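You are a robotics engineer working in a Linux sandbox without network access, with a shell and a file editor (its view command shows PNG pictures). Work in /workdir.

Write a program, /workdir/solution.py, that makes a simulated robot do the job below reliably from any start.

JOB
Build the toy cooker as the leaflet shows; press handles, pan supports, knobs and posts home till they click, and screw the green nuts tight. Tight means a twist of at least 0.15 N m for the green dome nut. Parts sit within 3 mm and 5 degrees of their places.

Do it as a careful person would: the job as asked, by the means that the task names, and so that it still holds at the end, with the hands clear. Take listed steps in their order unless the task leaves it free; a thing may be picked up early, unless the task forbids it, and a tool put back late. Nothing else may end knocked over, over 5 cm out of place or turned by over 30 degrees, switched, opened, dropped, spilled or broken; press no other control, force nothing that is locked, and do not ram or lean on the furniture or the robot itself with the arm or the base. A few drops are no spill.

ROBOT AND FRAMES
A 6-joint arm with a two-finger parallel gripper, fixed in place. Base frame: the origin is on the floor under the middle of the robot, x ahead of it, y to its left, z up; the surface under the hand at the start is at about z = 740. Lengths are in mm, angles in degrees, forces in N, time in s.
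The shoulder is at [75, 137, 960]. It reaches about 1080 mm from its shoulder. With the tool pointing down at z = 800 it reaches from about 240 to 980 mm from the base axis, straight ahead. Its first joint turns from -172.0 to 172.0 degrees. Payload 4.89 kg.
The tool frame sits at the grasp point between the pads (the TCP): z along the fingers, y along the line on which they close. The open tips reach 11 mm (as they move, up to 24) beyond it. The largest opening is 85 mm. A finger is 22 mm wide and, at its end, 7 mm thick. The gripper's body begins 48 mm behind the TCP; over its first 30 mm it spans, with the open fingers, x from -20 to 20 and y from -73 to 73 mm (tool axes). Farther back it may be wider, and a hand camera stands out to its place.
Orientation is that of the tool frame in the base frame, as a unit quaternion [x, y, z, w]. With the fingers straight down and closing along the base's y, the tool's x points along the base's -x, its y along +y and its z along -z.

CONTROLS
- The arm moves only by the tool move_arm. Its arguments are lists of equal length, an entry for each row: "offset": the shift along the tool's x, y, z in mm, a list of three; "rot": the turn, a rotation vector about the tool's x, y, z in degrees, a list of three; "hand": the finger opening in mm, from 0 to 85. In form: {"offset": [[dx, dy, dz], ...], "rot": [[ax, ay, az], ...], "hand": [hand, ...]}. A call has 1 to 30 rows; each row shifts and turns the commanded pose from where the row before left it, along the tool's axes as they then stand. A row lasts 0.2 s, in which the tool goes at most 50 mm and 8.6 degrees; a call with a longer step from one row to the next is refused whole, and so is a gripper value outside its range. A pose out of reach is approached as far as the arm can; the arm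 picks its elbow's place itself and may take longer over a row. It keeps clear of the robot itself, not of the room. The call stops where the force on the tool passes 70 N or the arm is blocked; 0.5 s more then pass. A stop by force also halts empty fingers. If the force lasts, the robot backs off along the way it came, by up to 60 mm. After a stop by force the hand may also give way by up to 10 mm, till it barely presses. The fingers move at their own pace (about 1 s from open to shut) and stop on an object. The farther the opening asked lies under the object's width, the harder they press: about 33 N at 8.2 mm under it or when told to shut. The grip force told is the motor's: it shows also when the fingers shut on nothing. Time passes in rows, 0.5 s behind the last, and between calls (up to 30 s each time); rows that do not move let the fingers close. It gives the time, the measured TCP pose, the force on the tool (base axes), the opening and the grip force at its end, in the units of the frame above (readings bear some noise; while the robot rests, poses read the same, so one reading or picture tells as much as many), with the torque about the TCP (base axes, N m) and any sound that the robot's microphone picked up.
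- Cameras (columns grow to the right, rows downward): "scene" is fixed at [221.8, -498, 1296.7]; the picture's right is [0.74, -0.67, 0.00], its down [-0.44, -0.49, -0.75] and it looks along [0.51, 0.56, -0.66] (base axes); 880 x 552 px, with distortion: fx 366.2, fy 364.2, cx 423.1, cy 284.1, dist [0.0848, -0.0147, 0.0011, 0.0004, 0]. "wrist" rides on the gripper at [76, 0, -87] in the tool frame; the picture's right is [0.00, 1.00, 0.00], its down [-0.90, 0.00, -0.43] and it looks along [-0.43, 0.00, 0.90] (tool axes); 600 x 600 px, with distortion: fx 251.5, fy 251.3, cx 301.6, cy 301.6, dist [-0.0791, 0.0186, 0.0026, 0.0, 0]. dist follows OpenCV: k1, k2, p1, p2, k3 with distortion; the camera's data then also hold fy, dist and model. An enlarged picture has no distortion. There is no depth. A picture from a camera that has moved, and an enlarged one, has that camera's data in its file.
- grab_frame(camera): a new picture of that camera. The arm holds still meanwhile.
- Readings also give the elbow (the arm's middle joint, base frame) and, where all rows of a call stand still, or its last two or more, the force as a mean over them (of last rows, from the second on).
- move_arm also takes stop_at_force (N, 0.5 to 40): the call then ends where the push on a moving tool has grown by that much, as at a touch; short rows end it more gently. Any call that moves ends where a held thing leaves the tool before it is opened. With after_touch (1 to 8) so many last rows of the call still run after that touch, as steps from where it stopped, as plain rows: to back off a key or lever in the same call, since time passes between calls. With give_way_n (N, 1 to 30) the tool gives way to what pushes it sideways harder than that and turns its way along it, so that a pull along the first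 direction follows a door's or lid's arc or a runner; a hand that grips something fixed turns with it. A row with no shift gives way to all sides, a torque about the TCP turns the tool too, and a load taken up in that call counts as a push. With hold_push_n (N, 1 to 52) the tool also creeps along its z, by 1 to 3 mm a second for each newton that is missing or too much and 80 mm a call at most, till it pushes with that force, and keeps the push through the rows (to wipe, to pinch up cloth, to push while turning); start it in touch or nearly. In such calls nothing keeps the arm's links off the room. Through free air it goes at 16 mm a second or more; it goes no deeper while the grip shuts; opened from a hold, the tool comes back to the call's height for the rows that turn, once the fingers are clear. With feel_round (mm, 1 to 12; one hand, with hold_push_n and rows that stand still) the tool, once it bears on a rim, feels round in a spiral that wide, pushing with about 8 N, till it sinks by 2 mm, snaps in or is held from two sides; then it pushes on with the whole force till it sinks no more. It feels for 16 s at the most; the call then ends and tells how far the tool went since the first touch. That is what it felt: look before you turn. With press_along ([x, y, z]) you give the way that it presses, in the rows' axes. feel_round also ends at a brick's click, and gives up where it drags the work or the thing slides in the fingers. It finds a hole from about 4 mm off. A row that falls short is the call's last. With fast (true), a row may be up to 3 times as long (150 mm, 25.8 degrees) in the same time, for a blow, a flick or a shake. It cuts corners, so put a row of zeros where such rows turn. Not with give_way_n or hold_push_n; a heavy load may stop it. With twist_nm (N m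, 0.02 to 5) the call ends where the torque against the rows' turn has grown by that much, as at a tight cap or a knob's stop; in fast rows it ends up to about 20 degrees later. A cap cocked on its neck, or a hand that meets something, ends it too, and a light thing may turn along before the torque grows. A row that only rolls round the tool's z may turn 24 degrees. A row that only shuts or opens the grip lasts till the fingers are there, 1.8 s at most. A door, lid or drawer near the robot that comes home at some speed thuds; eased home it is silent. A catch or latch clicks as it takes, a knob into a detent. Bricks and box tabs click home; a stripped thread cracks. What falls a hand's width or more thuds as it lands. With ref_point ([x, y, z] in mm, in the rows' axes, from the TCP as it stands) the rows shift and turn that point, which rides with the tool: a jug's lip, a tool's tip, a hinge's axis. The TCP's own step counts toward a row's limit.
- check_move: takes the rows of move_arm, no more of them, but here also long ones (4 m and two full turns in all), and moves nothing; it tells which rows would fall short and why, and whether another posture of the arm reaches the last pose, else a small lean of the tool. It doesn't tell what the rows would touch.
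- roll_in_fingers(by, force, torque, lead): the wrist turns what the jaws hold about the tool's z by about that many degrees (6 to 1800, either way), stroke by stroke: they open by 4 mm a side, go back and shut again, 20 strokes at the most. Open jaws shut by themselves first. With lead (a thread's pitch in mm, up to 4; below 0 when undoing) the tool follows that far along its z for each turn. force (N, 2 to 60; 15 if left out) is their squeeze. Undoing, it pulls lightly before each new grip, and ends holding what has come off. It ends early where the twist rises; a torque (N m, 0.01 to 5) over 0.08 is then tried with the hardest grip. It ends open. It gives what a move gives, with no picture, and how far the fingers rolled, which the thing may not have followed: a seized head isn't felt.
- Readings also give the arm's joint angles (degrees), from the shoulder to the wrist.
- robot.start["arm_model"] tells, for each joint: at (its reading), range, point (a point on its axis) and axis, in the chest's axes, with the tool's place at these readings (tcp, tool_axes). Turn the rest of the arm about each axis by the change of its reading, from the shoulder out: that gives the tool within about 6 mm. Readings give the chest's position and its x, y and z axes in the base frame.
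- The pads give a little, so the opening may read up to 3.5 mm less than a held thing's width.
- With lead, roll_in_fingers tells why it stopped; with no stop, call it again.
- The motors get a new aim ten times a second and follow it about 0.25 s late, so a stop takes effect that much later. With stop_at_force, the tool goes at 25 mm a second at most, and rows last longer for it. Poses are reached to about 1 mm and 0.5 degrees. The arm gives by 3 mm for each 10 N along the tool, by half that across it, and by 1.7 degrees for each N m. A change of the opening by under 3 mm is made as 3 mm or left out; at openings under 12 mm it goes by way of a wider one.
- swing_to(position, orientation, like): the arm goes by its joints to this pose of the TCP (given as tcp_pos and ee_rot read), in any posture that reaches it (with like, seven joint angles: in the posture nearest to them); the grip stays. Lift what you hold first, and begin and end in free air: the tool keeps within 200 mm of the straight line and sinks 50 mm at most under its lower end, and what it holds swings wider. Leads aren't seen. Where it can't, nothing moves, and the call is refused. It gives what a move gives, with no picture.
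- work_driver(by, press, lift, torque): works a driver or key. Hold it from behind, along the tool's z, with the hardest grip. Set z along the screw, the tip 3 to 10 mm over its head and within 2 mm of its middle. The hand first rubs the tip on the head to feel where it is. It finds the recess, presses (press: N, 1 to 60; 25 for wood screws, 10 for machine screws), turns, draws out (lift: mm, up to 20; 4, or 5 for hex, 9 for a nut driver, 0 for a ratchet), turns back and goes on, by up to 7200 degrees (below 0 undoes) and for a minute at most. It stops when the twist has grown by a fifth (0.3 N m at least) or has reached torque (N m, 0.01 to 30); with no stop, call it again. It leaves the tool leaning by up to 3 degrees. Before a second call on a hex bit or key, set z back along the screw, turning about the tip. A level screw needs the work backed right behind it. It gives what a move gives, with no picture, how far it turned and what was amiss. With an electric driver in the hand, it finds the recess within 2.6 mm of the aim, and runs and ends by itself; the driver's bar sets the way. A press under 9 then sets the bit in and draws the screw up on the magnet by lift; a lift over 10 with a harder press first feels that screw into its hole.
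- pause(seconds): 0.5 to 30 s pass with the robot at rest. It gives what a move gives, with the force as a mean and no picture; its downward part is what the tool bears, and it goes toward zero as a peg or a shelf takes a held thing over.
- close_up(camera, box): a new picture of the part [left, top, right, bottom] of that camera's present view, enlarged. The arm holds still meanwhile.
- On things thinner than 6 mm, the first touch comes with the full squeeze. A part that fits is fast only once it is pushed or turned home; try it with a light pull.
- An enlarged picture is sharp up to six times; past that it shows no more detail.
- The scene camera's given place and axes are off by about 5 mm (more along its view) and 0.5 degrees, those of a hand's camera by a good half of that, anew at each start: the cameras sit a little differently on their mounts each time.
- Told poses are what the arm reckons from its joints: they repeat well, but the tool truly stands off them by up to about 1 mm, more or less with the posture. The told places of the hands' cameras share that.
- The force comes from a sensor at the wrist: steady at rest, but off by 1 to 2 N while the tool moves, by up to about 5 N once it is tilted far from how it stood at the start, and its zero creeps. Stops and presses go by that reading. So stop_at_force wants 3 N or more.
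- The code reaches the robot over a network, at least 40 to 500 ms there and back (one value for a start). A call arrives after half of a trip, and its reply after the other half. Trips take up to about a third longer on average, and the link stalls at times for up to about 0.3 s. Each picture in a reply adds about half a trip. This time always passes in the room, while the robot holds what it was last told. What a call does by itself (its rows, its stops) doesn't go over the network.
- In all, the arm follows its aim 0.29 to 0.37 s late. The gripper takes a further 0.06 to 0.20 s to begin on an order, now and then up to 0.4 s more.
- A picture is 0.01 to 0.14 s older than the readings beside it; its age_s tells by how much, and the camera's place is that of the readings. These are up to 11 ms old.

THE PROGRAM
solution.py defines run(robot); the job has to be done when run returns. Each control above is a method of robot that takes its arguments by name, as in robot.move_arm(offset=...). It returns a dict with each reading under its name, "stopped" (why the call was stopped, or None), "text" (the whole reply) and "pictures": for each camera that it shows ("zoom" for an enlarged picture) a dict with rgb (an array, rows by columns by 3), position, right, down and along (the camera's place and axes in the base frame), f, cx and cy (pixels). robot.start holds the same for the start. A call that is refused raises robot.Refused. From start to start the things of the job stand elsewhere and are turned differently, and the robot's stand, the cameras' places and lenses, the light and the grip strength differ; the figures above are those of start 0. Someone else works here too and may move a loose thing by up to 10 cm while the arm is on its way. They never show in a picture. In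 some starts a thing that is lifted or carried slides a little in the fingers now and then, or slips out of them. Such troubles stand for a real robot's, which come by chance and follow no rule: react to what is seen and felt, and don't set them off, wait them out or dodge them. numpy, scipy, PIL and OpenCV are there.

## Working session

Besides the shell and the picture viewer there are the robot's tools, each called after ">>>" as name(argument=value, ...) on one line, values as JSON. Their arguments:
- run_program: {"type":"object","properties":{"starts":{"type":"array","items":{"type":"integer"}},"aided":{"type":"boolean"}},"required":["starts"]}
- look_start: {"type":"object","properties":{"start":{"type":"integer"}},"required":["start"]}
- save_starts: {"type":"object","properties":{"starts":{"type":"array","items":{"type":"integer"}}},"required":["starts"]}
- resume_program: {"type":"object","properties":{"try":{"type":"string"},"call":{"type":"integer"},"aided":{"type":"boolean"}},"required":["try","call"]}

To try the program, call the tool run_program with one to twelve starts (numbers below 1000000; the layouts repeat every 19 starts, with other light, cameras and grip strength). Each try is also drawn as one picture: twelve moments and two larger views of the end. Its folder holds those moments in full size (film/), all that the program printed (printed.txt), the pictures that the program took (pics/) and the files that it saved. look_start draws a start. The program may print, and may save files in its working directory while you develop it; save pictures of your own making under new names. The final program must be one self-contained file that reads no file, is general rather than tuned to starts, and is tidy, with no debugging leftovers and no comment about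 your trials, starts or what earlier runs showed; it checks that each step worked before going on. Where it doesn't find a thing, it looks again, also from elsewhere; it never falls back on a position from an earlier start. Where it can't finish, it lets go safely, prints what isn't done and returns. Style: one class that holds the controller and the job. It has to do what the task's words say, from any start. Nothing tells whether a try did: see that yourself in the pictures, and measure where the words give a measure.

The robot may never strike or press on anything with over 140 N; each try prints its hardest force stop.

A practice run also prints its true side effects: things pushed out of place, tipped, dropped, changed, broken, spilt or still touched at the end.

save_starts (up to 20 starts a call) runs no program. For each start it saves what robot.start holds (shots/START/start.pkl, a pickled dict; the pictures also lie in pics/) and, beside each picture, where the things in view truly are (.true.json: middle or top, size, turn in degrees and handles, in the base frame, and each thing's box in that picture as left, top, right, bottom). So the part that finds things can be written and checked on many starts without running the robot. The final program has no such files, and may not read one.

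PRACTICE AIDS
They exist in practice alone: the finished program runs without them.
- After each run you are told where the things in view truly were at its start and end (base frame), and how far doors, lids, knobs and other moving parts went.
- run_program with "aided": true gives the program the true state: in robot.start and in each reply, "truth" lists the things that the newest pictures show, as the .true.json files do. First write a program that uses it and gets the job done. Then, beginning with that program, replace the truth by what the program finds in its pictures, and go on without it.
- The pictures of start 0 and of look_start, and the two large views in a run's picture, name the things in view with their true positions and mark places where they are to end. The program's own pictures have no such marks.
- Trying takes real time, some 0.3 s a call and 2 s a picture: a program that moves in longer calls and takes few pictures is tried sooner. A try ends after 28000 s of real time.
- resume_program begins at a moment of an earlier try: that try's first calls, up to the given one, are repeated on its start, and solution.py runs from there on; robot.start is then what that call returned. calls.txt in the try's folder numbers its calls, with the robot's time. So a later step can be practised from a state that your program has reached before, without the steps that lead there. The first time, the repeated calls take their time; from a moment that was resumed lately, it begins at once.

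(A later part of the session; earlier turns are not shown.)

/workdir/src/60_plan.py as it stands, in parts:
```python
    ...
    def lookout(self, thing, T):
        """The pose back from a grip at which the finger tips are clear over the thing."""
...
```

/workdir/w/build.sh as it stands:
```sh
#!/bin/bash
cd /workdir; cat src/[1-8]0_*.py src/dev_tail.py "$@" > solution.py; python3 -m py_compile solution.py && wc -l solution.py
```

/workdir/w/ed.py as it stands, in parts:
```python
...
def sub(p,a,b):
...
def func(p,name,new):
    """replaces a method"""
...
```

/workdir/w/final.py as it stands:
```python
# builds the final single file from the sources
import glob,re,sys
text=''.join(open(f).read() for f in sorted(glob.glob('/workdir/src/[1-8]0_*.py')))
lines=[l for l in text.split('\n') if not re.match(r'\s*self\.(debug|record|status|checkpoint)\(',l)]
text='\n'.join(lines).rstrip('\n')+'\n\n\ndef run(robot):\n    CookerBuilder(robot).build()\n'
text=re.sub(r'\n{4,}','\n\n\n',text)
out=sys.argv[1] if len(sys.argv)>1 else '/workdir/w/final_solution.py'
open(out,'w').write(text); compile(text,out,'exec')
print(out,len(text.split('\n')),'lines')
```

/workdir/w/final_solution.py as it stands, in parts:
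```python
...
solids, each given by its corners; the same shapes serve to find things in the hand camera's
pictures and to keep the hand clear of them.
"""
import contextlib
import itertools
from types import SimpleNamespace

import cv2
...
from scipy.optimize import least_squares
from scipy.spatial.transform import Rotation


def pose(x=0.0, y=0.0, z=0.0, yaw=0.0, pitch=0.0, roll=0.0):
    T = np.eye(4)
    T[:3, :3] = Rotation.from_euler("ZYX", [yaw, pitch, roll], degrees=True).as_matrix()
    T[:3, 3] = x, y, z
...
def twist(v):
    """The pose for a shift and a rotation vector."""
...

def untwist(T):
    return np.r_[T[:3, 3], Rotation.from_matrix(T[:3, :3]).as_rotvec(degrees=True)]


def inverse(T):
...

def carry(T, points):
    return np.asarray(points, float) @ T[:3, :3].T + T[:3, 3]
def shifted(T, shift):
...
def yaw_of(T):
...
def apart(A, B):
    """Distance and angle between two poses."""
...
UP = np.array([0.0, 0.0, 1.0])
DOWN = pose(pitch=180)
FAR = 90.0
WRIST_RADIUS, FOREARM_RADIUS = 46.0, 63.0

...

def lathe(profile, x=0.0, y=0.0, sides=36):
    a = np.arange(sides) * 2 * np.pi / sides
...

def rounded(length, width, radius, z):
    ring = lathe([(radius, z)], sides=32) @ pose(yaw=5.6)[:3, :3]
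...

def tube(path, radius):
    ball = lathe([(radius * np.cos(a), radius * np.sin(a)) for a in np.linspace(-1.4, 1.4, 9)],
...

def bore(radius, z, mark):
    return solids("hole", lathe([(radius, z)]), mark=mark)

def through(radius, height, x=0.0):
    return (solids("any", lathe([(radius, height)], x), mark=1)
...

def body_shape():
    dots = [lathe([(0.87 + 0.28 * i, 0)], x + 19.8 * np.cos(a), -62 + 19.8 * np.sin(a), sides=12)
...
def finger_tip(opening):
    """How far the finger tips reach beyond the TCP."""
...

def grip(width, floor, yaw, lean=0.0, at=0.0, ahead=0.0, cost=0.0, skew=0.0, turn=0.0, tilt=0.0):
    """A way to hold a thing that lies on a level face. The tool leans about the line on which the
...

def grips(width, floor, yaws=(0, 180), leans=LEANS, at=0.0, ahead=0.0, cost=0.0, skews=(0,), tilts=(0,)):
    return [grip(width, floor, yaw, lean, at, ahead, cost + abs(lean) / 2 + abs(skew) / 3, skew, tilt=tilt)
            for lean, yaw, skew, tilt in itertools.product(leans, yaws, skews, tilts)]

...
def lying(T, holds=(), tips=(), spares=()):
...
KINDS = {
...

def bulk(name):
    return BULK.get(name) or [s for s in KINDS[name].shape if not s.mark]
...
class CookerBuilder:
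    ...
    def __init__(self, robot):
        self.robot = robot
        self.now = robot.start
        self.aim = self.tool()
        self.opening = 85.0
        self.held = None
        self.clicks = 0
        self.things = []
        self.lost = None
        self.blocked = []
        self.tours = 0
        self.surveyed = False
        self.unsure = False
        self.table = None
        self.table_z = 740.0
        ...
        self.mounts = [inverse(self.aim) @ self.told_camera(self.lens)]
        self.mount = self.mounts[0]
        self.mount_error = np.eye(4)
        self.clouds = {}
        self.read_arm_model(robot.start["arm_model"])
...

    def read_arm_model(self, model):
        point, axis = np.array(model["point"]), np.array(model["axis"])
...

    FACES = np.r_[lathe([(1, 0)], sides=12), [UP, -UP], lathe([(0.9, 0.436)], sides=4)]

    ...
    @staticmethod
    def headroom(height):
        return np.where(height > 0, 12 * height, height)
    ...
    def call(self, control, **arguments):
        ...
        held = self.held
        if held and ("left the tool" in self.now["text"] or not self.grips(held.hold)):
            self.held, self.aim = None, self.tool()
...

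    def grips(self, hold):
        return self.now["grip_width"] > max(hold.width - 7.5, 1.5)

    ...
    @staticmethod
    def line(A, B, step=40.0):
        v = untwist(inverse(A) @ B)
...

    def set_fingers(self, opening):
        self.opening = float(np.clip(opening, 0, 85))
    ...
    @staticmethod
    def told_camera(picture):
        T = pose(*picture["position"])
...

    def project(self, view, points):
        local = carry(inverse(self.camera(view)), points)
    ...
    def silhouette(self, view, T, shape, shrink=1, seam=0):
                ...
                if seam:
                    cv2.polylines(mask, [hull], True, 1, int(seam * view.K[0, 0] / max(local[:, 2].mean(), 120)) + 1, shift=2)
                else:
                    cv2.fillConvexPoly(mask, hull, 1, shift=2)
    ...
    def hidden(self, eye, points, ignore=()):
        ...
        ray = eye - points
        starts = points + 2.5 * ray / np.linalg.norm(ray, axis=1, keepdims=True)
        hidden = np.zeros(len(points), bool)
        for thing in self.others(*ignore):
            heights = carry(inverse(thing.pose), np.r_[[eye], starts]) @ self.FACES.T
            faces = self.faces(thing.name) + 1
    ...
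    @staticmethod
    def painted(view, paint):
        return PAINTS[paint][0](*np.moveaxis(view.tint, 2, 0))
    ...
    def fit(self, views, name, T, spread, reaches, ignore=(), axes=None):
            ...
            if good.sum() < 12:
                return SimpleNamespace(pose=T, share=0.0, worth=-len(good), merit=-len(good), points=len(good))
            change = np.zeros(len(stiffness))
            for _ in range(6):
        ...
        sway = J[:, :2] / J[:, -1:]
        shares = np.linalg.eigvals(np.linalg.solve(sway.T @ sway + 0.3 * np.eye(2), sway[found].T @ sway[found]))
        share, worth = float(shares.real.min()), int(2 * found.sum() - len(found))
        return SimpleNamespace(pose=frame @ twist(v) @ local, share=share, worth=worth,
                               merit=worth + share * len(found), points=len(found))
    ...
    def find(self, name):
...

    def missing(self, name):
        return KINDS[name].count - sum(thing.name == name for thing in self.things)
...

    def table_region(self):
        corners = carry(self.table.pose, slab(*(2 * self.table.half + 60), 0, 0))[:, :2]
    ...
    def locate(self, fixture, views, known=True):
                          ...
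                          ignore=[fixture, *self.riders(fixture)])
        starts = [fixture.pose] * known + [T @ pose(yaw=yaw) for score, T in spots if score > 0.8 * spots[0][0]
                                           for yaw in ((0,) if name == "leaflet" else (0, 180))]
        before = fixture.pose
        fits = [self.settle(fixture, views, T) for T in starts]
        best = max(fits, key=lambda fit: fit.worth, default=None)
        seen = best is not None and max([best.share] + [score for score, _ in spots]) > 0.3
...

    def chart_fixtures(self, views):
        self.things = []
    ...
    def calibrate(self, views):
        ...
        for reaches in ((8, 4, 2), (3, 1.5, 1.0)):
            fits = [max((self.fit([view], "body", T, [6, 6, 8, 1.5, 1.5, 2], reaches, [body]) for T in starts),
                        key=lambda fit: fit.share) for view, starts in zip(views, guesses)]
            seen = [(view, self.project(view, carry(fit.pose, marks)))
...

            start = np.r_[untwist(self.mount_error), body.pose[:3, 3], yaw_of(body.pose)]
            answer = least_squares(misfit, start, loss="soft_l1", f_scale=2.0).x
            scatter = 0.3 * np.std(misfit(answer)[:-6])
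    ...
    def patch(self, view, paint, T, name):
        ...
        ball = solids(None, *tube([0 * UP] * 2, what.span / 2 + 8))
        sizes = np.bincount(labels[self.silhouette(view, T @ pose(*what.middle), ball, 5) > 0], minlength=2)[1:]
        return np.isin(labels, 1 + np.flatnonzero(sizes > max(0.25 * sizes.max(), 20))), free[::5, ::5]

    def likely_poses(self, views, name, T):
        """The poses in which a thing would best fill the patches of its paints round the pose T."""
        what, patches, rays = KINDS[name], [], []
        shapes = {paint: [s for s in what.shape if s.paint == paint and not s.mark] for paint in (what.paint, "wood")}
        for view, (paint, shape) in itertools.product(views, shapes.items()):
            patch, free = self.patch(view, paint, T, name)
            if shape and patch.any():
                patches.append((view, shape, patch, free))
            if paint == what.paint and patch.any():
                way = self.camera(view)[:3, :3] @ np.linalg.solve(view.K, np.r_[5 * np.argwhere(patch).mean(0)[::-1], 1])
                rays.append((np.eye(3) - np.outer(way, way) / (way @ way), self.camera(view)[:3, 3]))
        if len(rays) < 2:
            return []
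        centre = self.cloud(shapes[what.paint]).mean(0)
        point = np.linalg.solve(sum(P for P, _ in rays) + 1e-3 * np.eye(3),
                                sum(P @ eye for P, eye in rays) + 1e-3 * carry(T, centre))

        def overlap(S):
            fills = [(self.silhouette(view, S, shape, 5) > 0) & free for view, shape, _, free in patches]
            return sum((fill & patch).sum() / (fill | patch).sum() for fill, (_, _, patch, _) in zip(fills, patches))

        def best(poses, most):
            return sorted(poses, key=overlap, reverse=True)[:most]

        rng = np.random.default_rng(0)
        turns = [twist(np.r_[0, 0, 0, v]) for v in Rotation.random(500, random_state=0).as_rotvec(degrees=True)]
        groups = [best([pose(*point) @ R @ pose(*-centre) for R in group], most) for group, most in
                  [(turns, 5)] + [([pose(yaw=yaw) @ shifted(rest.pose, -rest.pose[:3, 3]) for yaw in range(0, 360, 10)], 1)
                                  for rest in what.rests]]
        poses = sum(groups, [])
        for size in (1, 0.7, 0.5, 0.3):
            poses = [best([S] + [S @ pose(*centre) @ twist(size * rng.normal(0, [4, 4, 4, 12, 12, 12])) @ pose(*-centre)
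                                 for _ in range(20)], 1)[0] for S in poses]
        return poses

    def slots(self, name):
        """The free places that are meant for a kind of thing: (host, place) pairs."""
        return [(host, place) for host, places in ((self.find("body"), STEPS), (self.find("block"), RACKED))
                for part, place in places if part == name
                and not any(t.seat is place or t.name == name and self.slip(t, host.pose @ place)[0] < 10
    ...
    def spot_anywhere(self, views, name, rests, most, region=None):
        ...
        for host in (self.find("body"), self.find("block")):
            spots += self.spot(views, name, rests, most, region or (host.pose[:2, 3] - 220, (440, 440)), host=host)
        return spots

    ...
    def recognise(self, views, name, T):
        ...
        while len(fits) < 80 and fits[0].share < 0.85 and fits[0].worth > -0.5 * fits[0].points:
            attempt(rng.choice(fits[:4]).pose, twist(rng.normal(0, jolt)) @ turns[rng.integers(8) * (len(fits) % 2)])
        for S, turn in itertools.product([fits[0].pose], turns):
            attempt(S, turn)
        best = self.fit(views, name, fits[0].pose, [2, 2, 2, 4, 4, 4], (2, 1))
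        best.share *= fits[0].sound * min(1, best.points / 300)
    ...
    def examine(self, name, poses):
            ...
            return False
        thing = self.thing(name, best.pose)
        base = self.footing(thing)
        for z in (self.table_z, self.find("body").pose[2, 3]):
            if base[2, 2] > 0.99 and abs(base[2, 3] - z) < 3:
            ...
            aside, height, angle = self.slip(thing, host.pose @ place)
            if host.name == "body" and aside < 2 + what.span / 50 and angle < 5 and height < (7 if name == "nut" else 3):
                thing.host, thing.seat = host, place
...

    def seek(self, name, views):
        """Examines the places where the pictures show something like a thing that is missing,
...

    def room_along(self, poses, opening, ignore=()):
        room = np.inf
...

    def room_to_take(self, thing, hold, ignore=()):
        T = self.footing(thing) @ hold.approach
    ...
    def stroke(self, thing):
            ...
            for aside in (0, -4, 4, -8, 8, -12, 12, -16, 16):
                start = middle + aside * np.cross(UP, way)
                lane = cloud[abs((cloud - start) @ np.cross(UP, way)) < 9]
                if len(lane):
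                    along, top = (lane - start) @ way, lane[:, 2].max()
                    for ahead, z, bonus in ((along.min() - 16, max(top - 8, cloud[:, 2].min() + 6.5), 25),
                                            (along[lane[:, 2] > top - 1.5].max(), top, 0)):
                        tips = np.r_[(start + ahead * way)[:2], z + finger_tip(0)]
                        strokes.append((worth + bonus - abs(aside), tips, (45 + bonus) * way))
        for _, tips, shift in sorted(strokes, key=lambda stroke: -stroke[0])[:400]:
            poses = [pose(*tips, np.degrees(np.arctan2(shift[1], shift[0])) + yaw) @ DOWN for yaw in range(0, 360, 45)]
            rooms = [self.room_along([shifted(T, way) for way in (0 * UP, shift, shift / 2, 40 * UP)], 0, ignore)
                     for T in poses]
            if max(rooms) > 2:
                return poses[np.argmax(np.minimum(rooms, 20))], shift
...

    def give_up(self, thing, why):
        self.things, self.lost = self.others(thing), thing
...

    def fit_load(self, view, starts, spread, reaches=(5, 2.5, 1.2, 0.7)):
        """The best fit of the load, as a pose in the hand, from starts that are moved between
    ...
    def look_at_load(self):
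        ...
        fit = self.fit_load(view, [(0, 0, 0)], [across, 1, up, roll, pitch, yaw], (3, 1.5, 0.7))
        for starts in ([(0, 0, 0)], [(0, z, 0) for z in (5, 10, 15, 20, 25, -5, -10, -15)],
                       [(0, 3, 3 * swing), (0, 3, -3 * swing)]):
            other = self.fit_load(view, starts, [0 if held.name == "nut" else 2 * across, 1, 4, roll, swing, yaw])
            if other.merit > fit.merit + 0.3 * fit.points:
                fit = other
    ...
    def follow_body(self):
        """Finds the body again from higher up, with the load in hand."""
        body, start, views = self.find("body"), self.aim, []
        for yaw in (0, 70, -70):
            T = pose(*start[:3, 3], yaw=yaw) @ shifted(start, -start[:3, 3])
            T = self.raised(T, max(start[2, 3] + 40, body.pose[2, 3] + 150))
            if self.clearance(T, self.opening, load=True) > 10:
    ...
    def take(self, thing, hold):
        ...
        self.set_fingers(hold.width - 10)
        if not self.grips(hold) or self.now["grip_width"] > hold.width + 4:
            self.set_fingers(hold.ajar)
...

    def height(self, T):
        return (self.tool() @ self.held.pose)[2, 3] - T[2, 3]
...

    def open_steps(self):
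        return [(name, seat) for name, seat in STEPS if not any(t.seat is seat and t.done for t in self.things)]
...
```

```bash
cd /workdir && cat > w/_e.py <<'E'
exec(open('/workdir/w/ed.py').read())
import re,glob
def doc(p,head,text):
    """adds a docstring under a def line"""
    ind=' '*(len(head)-len(head.lstrip())+4)
    sub(p,head+'\n',head+'\n'+ind+'"""'+text+'"""\n')
sub(10,'''pictures and to keep the hand clear of them.
"""''','''pictures and to keep the hand clear of them.

The robot first surveys the table and calibrates its hand camera on the cooker's body. For each
step it then looks at the part from close by, takes it, looks at it in the fingers and at the body,
sets it in by feel and checks that it sits. After a setback it takes stock of the table anew.
"""''')
sub(10,'''from scipy.spatial.transform import Rotation


''','''from scipy.spatial.transform import Rotation


# ----------------------------------------------------------------------------------------- poses

''')
doc(10,'def untwist(T):','The shift and the rotation vector of a pose.')
doc(10,'def carry(T, points):','Points that are given in the frame T, as seen from outside it.')
sub(10,'''FAR = 90.0
''','''FAR = 90.0  # Distances beyond this do not matter.
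''')
doc(20,'def lathe(profile, x=0.0, y=0.0, sides=36):','Rings of points round an upright axis, one for each (radius, height) pair.')
doc(20,'def rounded(length, width, radius, z):','A level rectangle with round corners.')
doc(20,'def tube(path, radius):','The corner sets of a bent rod.')
doc(20,'def bore(radius, z, mark):','The dark mouth of a blind hole.')
doc(20,'def through(radius, height, x=0.0):','Both mouths of a hole through which the ground shows.')
doc(20,'def body_shape():',"The body's top with its holes, pegs and the dials' dots, which tell how it is turned.")
sub(20,'''def grip(width, floor, yaw,''','''# ------------------------------------------------------------------------------- grips and parts

def grip(width, floor, yaw,''')
sub(20,'''cost=0.0, skews=(0,), tilts=(0,)):
''','''cost=0.0, skews=(0,), tilts=(0,)):
    """All grips of these sorts; the more a grip leans, the more it costs."""
''')
doc(20,'def bulk(name):','The solids that the hand has to keep clear of.')
sub(30,'''        self.now = robot.start
        self.aim = self.tool()
        self.opening = 85.0
        self.held = None
        self.clicks = 0
        self.things = []
        self.lost = None
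        self.blocked = []
        self.tours = 0
        self.surveyed = False
        self.unsure = False
''','''        self.now = robot.start  # The last readings.
        self.aim = self.tool()  # The pose last commanded.
        self.opening = 85.0  # The opening last commanded.
        self.held = None  # The load, with its grip and its pose in the hand.
        self.clicks = 0
        self.things = []  # What is known to stand on the table.
        self.lost = None  # The thing that went astray last, and where.
        self.blocked = []  # Grips on the way to which the fingers met something.
        self.tours = 0
        self.surveyed = False
        self.unsure = False  # Whether the table wants another look.
''')
sub(30,'''        self.mount = self.mounts[0]
        self.mount_error = np.eye(4)
''','''        self.mount = self.mounts[0]  # The camera's pose on the hand, as told.
        self.mount_error = np.eye(4)  # How it truly sits, against that.
''')
doc(30,'    def read_arm_model(self, model):',"Takes the links' lengths and the joints' ranges, less a margin.")
sub(30,'''    FACES = np.r_''','''    # Solids are bounded by planes across these directions; number 12 is up.
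    FACES = np.r_''')
doc(30,'    def headroom(height):','What room over a top counts for in close work.')
sub(30,'''    def grips(self, hold):
''','''    def gripping(self, hold):
        """Whether the fingers stand as far apart as they should on the load."""
''')
sub(30,'not self.grips(held.hold)','not self.gripping(held.hold)')
sub(70,'not self.grips(hold)','not self.gripping(hold)')
doc(30,'    def line(A, B, step=40.0):','The straight path from A to B, in steps that a row allows.')
doc(30,'    def set_fingers(self, opening):','Sets the opening and waits till the fingers have come to rest.')
doc(40,'    def told_camera(picture):',"The camera's pose as a picture tells it.")
doc(40,'    def project(self, view, points):','The pixels at which a picture shows these points.')
doc(40,'    def painted(view, paint):','Which pixels bear a paint.')
sub(40,'''                    cv2.polylines(mask, [hull], True, 1, int(seam * view.K[0, 0] / max(local[:, 2].mean(), 120)) + 1, shift=2)
''','''                    width = int(seam * view.K[0, 0] / max(local[:, 2].mean(), 120)) + 1
                    cv2.polylines(mask, [hull], True, 1, width, shift=2)
''')
sub(40,'''        starts = points + 2.5 * ray''','''        sources = points + 2.5 * ray''')
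sub(40,'np.r_[[eye], starts]','np.r_[[eye], sources]')
sub(40,'''                return SimpleNamespace(pose=T, share=0.0, worth=-len(good), merit=-len(good), points=len(good))
''','''                count = len(good)
                return SimpleNamespace(pose=T, share=0.0, worth=-count, merit=-count, points=count)
''')
sub(40,'''        shares = np.linalg.eigvals(np.linalg.solve(sway.T @ sway + 0.3 * np.eye(2), sway[found].T @ sway[found]))
''','''        shares = np.linalg.eigvals(np.linalg.solve(sway.T @ sway + 0.3 * np.eye(2),
                                                   sway[found].T @ sway[found]))
''')
doc(50,'    def missing(self, name):','How many things of a kind are not accounted for.')
doc(50,'    def table_region(self):',"The corner and the size of a map that holds the table.")
doc(50,'    def chart_fixtures(self, views):','Begins the list of things anew, with the body, the leaflet and the rack.')
sub(50,'''        starts = [fixture.pose] * known + [T @ pose(yaw=yaw) for score, T in spots if score > 0.8 * spots[0][0]
                                           for yaw in ((0,) if name == "leaflet" else (0, 180))]
        before = fixture.pose
        fits = [self.settle(fixture, views, T) for T in starts]
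''','''        guesses = [T @ pose(yaw=yaw) for score, T in spots if score > 0.8 * spots[0][0]
                   for yaw in ((0,) if name == "leaflet" else (0, 180))]
        before = fixture.pose
        fits = [self.settle(fixture, views, T) for T in [before] * known + guesses]
''')
sub(50,'''[body]) for T in starts),
                        key=lambda fit: fit.share) for view, starts in zip(views, guesses)]''','''[body]) for T in poses),
                        key=lambda fit: fit.share) for view, poses in zip(views, guesses)]''')
sub(50,'''            start = np.r_[untwist(self.mount_error), body.pose[:3, 3], yaw_of(body.pose)]
            answer = least_squares(misfit, start,''','''            guess = np.r_[untwist(self.mount_error), body.pose[:3, 3], yaw_of(body.pose)]
            answer = least_squares(misfit, guess,''')
sub(50,'''        sizes = np.bincount(labels[self.silhouette(view, T @ pose(*what.middle), ball, 5) > 0], minlength=2)[1:]
''','''        near = self.silhouette(view, T @ pose(*what.middle), ball, 5) > 0
        sizes = np.bincount(labels[near], minlength=2)[1:]
''')
func(50,'likely_poses','''    def likely_poses(self, views, name, T):
        """The poses in which a thing would best fill the patches of its paints round the pose T."""
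        what, patches, rays = KINDS[name], [], []
        shapes = {paint: [s for s in what.shape if s.paint == paint and not s.mark]
                  for paint in (what.paint, "wood")}
        for view, (paint, shape) in itertools.product(views, shapes.items()):
            patch, free = self.patch(view, paint, T, name)
            if shape and patch.any():
                patches.append((view, shape, patch, free))
            if paint == what.paint and patch.any():
                camera, pixel = self.camera(view), 5 * np.argwhere(patch).mean(0)[::-1]
                way = camera[:3, :3] @ np.linalg.solve(view.K, np.r_[pixel, 1])
                rays.append((np.eye(3) - np.outer(way, way) / (way @ way), camera[:3, 3]))
        if len(rays) < 2:
            return []
        centre = self.cloud(shapes[what.paint]).mean(0)
        point = np.linalg.solve(sum(P for P, _ in rays) + 1e-3 * np.eye(3),
                                sum(P @ eye for P, eye in rays) + 1e-3 * carry(T, centre))

        def overlap(S):
            total = 0.0
            for view, shape, patch, free in patches:
                fill = (self.silhouette(view, S, shape, 5) > 0) & free
                total += (fill & patch).sum() / (fill | patch).sum()
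            return total

        def best(frames, most=1):
            return sorted(frames, key=lambda F: overlap(F @ pose(*-centre)), reverse=True)[:most]

        rng, turns = np.random.default_rng(0), Rotation.random(500, random_state=0).as_rotvec(degrees=True)
        frames = best([twist(np.r_[point, turn]) for turn in turns], 5)
        for rest in what.rests:
            stance = shifted(rest.pose, -rest.pose[:3, 3])
            frames += best([pose(*point, yaw) @ stance for yaw in range(0, 360, 10)])
        for size in (1, 0.7, 0.5, 0.3):
            jolt = size * np.array([4, 4, 4, 12, 12, 12])
            frames = [best([F] + [F @ twist(rng.normal(0, jolt)) for _ in range(20)])[0] for F in frames]
        return [F @ pose(*-centre) for F in frames]
''')
sub(50,'''        return [(host, place) for host, places in ((self.find("body"), STEPS), (self.find("block"), RACKED))
''','''        return [(host, place) for host, places in ((self.find("body"), STEPS), (self.find("block"), RACKED))
''')
sub(50,'''            spots += self.spot(views, name, rests, most, region or (host.pose[:2, 3] - 220, (440, 440)), host=host)
''','''            round_host = host.pose[:2, 3] - 220, (440, 440)
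            spots += self.spot(views, name, rests, most, region or round_host, host=host)
''')
sub(50,'''            attempt(rng.choice(fits[:4]).pose, twist(rng.normal(0, jolt)) @ turns[rng.integers(8) * (len(fits) % 2)])
        for S, turn in itertools.product([fits[0].pose], turns):
            attempt(S, turn)
''','''            turn = turns[rng.integers(8) * (len(fits) % 2)]
            attempt(rng.choice(fits[:4]).pose, twist(rng.normal(0, jolt)) @ turn)
        leading = fits[0].pose
        for turn in turns:
            attempt(leading, turn)
''')
sub(50,'''        thing = self.thing(name, best.pose)
        base = self.footing(thing)
''','''        self.things.append(self.as_found(name, best.pose))
        self.debug("found", name, best.pose[:3, 3], "rest", [r is self.things[-1].rest for r in what.rests].index(True), "tilt", np.degrees(np.arccos(min(self.footing(self.thing(name, best.pose))[2, 2], 1))).round(1), "z", round(self.footing(self.things[-1])[2, 3] - self.table_z, 1), "share", round(best.share, 2), self.things[-1].host and self.things[-1].host.name, self.things[-1].seat is not None)
        return True

    def as_found(self, name, T):
        """A thing that was seen at the pose T, with the face, the host or the seat that bears it."""
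        thing = self.thing(name, T)
        base = self.footing(thing)
''')
s=open('src/50_survey.py').read()
a=s.index('            if host.name == "body" and aside < 2 + what.span / 50'); b=s.index('    def seek(')
s=s[:a]+'''            if (host.name == "body" and aside < 2 + KINDS[name].span / 50 and angle < 5
                    and height < (7 if name == "nut" else 3)):
                thing.host, thing.seat = host, place
        thing.examined = True
        return thing

'''+s[b:]
open('src/50_survey.py','w').write(s)
doc(60,'    def room_along(self, poses, opening, ignore=()):','The least room that the hand has at these poses.')
doc(60,'    def room_to_take(self, thing, hold, ignore=()):','The room for the hand on its way to a grip and as it lifts the thing.')
sub(60,'''            poses = [pose(*tips, np.degrees(np.arctan2(shift[1], shift[0])) + yaw) @ DOWN for yaw in range(0, 360, 45)]
            rooms = [self.room_along([shifted(T, way) for way in (0 * UP, shift, shift / 2, 40 * UP)], 0, ignore)
                     for T in poses]
''','''            heading, ways = np.degrees(np.arctan2(shift[1], shift[0])), (0 * UP, shift, shift / 2, 40 * UP)
            poses = [pose(*tips, heading + yaw) @ DOWN for yaw in range(0, 360, 45)]
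            rooms = [self.room_along([shifted(T, way) for way in ways], 0, ignore) for T in poses]
''')
sub(60,'''                start = middle + aside * np.cross(UP, way)
                lane = cloud[abs((cloud - start) @ np.cross(UP, way)) < 9]
                if len(lane):
                    along, top = (lane - start) @ way, lane[:, 2].max()''','''                origin = middle + aside * np.cross(UP, way)
                lane = cloud[abs((cloud - origin) @ np.cross(UP, way)) < 9]
                if len(lane):
                    along, top = (lane - origin) @ way, lane[:, 2].max()''')
sub(60,'(start + ahead * way)','(origin + ahead * way)')
doc(70,'    def give_up(self, thing, why):','Strikes a thing off the list, so that it will be sought again.')
func(70,'fit_load','''    def fit_load(self, view, slides, spread, reaches=(5, 2.5, 1.2, 0.7)):
        """The best fit of the load, as a pose in the hand. It is tried after each of these slides
        between the pads: level, along the fingers and swung."""
        held, tool = self.held, self.tool_in(view)
        lean = np.degrees(np.arctan2(-tool[2, 0], -tool[2, 2]))
        pads = tool @ pose(z=finger_tip(held.hold.width) - 6, pitch=lean)
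        guesses = [shifted(pads @ pose(x, pitch=swing) @ inverse(pads) @ tool @ held.pose, z * tool[:3, 2])
                   for x, z, swing in slides]
        fit = max((self.fit([view], held.name, T, spread, reaches, axes=pads) for T in guesses),
                  key=lambda fit: fit.merit)
        self.debug("load", held.name, untwist(inverse(pads) @ fit.pose @ inverse(tool @ held.pose) @ pads).round(1), round(fit.share, 2), fit.worth, fit.points)
        self.record("load", [view], held.name, tool @ held.pose, fit.pose)
        fit.pose = inverse(tool) @ fit.pose
        return fit
''')
sub(70,'''        for starts in ([(0, 0, 0)], [(0, z, 0) for z in (5, 10, 15, 20, 25, -5, -10, -15)],
                       [(0, 3, 3 * swing), (0, 3, -3 * swing)]):
            other = self.fit_load(view, starts, [0 if held.name == "nut" else 2 * across, 1, 4, roll, swing, yaw])
''','''        loose = [0 if held.name == "nut" else 2 * across, 1, 4, roll, swing, yaw]
        for slides in ([(0, 0, 0)], [(0, z, 0) for z in (5, 10, 15, 20, 25, -5, -10, -15)],
                       [(0, 3, 3 * swing), (0, 3, -3 * swing)]):
            other = self.fit_load(view, slides, loose)
''')
sub(70,'''        body, start, views = self.find("body"), self.aim, []
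        for yaw in (0, 70, -70):
            T = pose(*start[:3, 3], yaw=yaw) @ shifted(start, -start[:3, 3])
            T = self.raised(T, max(start[2, 3] + 40, body.pose[2, 3] + 150))''','''        body, here, views = self.find("body"), self.aim, []
        for yaw in (0, 70, -70):
            T = pose(*here[:3, 3], yaw=yaw) @ shifted(here, -here[:3, 3])
            T = self.raised(T, max(here[2, 3] + 40, body.pose[2, 3] + 150))''')
doc(70,'    def height(self, T):','How high the load is over the pose T.')
doc(80,'    def open_steps(self):','The steps that are still to do, in their order.')
E
python3 w/_e.py && python3 w/final.py && awk 'length($0)>108{print FILENAME": "FNR": "$0}' w/final_solution.py | cut -c22-200; grep -n -i "start\|trial\|run\b\|runs\b" w/final_solution.py | cut -c1-140
```

```text
/workdir/w/final_solution.py 1972 lines
275:                  "blue", 180, [lying(np.eye(4), RAIL_GRIPS), lying(pose(0, 5, 17, roll=90))], entry=18, flip=10),
872:             chart *= np.all(abs(carry(inverse(host.pose), spots)[..., :2]) < deck.max(0)[:2] + border, axis=-1)
1160:             fits = [max((self.fit([view], "body", T, [6, 6, 8, 1.5, 1.5, 2], reaches, [body]) for T in poses),
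1209:         poses = [pose(*point, yaw=yaw, pitch=lean) @ DOWN @ pose(yaw=roll) @ pose(x=-15, z=-95 - 0.45 * span)
1318:         slots = [host.pose @ place for host, place in self.slots(name) if apart(host.pose @ place, T)[0] < 80]
1422:         room = self.room_along((T, self.lookout(thing, T), shifted(T, 30 * UP)), hold.ajar, [thing, *ignore])
1486:         worth = self.distance(spots, [thing]).clip(max=70) - np.linalg.norm(spots - thing.pose[:3, 3], axis=1) / 30
1592:         across, up, roll, pitch, yaw = (0.7, 3, 3, 3, 3) if held.name == "spout" else (1.5, 1.5, 0.7, 1.5, 1.5)
1958:         return [(name, seat) for name, seat in STEPS if not any(t.seat is seat and t.done for t in self.things)]
377:        self.now = robot.start  # The last readings.
391:        self.lens = robot.start["pictures"]["wrist"]
396:        self.read_arm_model(robot.start["arm_model"])
911:            run = np.r_[0, np.cumsum(length)]
912:            at = np.linspace(0, run[-1], int(np.clip(run[-1] / 4, 8, 500)), endpoint=False) + 0.3
913:            i = np.clip(np.searchsorted(run, at) - 1, 0, len(hull) - 1)
914:            t = np.clip((at - run[i]) / length[i], 0, 1)[:, None]
921:            for m, (start, _, out) in enumerate(sides):
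923:                    beyond = (uv @ out.T - (start * out).sum(1)).max(1)
1773:        start of its thread. A low part that bears on the rim feels round. A tall one would only
1970:def run(robot):
```

```bash
cd /workdir && cat > w/_e.py <<'E'
exec(open('/workdir/w/ed.py').read())
sub(20,'''lying(pose(0, 5, 17, roll=90))], entry=18, flip=10),''','''lying(pose(0, 5, 17, roll=90))],
                 entry=18, flip=10),''')
sub(40,'''            chart *= np.all(abs(carry(inverse(host.pose), spots)[..., :2]) < deck.max(0)[:2] + border, axis=-1)
''','''            local = carry(inverse(host.pose), spots)[..., :2]
            chart *= np.all(abs(local) < deck.max(0)[:2] + border, axis=-1)
''')
sub(40,'''            run = np.r_[0, np.cumsum(length)]
            at = np.linspace(0, run[-1], int(np.clip(run[-1] / 4, 8, 500)), endpoint=False) + 0.3
            i = np.clip(np.searchsorted(run, at) - 1, 0, len(hull) - 1)
            t = np.clip((at - run[i]) / length[i], 0, 1)[:, None]
''','''            along = np.r_[0, np.cumsum(length)]
            at = np.linspace(0, along[-1], int(np.clip(along[-1] / 4, 8, 500)), endpoint=False) + 0.3
            i = np.clip(np.searchsorted(along, at) - 1, 0, len(hull) - 1)
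            t = np.clip((at - along[i]) / length[i], 0, 1)[:, None]
''')
sub(40,'for m, (start, _, out) in enumerate(sides):','for m, (corners, _, out) in enumerate(sides):')
sub(40,'(start * out).sum(1)','(corners * out).sum(1)')
sub(50,'''            fits = [max((self.fit([view], "body", T, [6, 6, 8, 1.5, 1.5, 2], reaches, [body]) for T in poses),
                        key=lambda fit: fit.share) for view, poses in zip(views, guesses)]''','''            fits = [max((self.fit([view], "body", T, [6, 6, 8, 1.5, 1.5, 2], reaches, [body])
                         for T in poses), key=lambda fit: fit.share) for view, poses in zip(views, guesses)]''')
sub(50,'''        poses = [pose(*point, yaw=yaw, pitch=lean) @ DOWN @ pose(yaw=roll) @ pose(x=-15, z=-95 - 0.45 * span)
''','''        back = pose(x=-15, z=-95 - 0.45 * span)
        poses = [pose(*point, yaw=yaw, pitch=lean) @ DOWN @ pose(yaw=roll) @ back
''')
sub(50,'''        slots = [host.pose @ place for host, place in self.slots(name) if apart(host.pose @ place, T)[0] < 80]
''','''        slots = [host.pose @ place for host, place in self.slots(name)]
        slots = [S for S in slots if apart(S, T)[0] < 80]
''')
sub(60,'''        room = self.room_along((T, self.lookout(thing, T), shifted(T, 30 * UP)), hold.ajar, [thing, *ignore])
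''','''        way = T, self.lookout(thing, T), shifted(T, 30 * UP)
        room = self.room_along(way, hold.ajar, [thing, *ignore])
''')
sub(60,'''        worth = self.distance(spots, [thing]).clip(max=70) - np.linalg.norm(spots - thing.pose[:3, 3], axis=1) / 30
''','''        worth = (self.distance(spots, [thing]).clip(max=70)
                 - np.linalg.norm(spots - thing.pose[:3, 3], axis=1) / 30)
''')
sub(70,'''        across, up, roll, pitch, yaw = (0.7, 3, 3, 3, 3) if held.name == "spout" else (1.5, 1.5, 0.7, 1.5, 1.5)
''','''        across, up, roll, pitch, yaw = ((0.7, 3, 3, 3, 3) if held.name == "spout"
                                        else (1.5, 1.5, 0.7, 1.5, 1.5))
''')
sub(80,'''        return [(name, seat) for name, seat in STEPS if not any(t.seat is seat and t.done for t in self.things)]
''','''        return [(name, seat) for name, seat in STEPS
                if not any(t.seat is seat and t.done for t in self.things)]
''')
E
python3 w/_e.py && python3 w/final.py && cat src/dev_drop.py && time S=200 python3 w/t_ex.py 028_start96:811 028_start99:569 2>&1 | tail -5 | cut -c1-200
```

```text
/workdir/w/final_solution.py 1980 lines
# practice runner: lets each part go once during a carry
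import random
_send = CookerBuilder.send
def send(self, path, still=2, **options):
    path = list(path)
    drop = getattr(self, 'drop', None)
    if self.held and (drop == 'carry' and len(path) > 6 and not options or drop == 'late' and options.get('stop_at_force') == 10 and still == 3):
        self.drop = None
        k = self.rng.randint(2, len(path) - 1) if drop == 'carry' else len(path)
        if k > 4: _send(self, path[:k - 3], still=0); path = path[k - 3:]; k = 3
        if drop == 'late':
            _send(self, path[:k - 1], still=0); path = [shifted(path[k - 1], 6 * UP)]; k = 1
        batch = path[:k] + path[k - 1:k] * 2
        rows = np.array([untwist(inverse(a) @ b) for a, b in zip([self.aim] + batch, batch)])
        self.robot.move_arm(offset=rows[:, :3].tolist(), rot=rows[:, 3:].tolist(), hand=[min(85., self.held.hold.width + 12.)] * len(rows))
        self.aim = batch[-1]
        self.debug("DROPPED", drop, self.held.name, (self.aim @ self.held.pose)[:3, 3])
        held = self.held; self.held = None; self.opening = min(85., held.hold.width + 12.)
        _send(self, [], still=6)
        self.lost = self.thing(held.name, self.aim @ held.pose); raise Setback("dropped")
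    return _send(self, path, still, **options)
CookerBuilder.send = send
def run(robot):
    b = CookerBuilder(Counted(robot))
    b.rng = random.Random(int(np.asarray(robot.start["pictures"]["wrist"]["rgb"], float).sum()))
    sys_print = print
    import io
    for step, (name, seat) in enumerate(STEPS):
        b.debug("=====", step, name)
        b.drop = b.rng.random() < DROP.get(name, 0.6) and b.rng.choice(['carry'] * 3 + ['late'])
        with contextlib.redirect_stdout(io.StringIO()):
            done = b.persist(name, seat, tries=5)
        if not done:
            print("NOT DONE", step, name); b.debug("NOT DONE")
            if b.held: b.withdraw()
            if name in ("post", "panel", "rail"): break
        b.checkpoint()
    b.withdraw()
    print('end at', b.now['time'], 'cpu', round(time.process_time()), [n for n, _ in b.open_steps()])
DROP = {"panel": 0, "post": 0.4, "rail": 0.8, "sink": 0.8, "spout": 0.8}
028_start96 811 blue handle: old 0.97/659 new 0.97/659/697 moved 0 rest 2 tilt 2 z 1 4s
028_start99 569 knob: old 0.48/-9 new 0.88/375/449 moved 12 rest 0 tilt 7 z 45 4s
real	0m6.331s
user	0m9.691s
sys	0m0.368s
```

```bash
cd /workdir && sed -i 's/for step, (name, seat) in enumerate(STEPS):/for step, (name, seat) in enumerate(STEPS[:LAST]):/; s/^DROP = .*/DROP = {"panel": 0, "post": 0.4, "rail": 0.8, "sink": 0.9, "spout": 0.9, "knob": 0.7}; LAST = 10/' src/dev_drop.py && w/build.sh src/dev_drop.py
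```

```text
2101 solution.py
```

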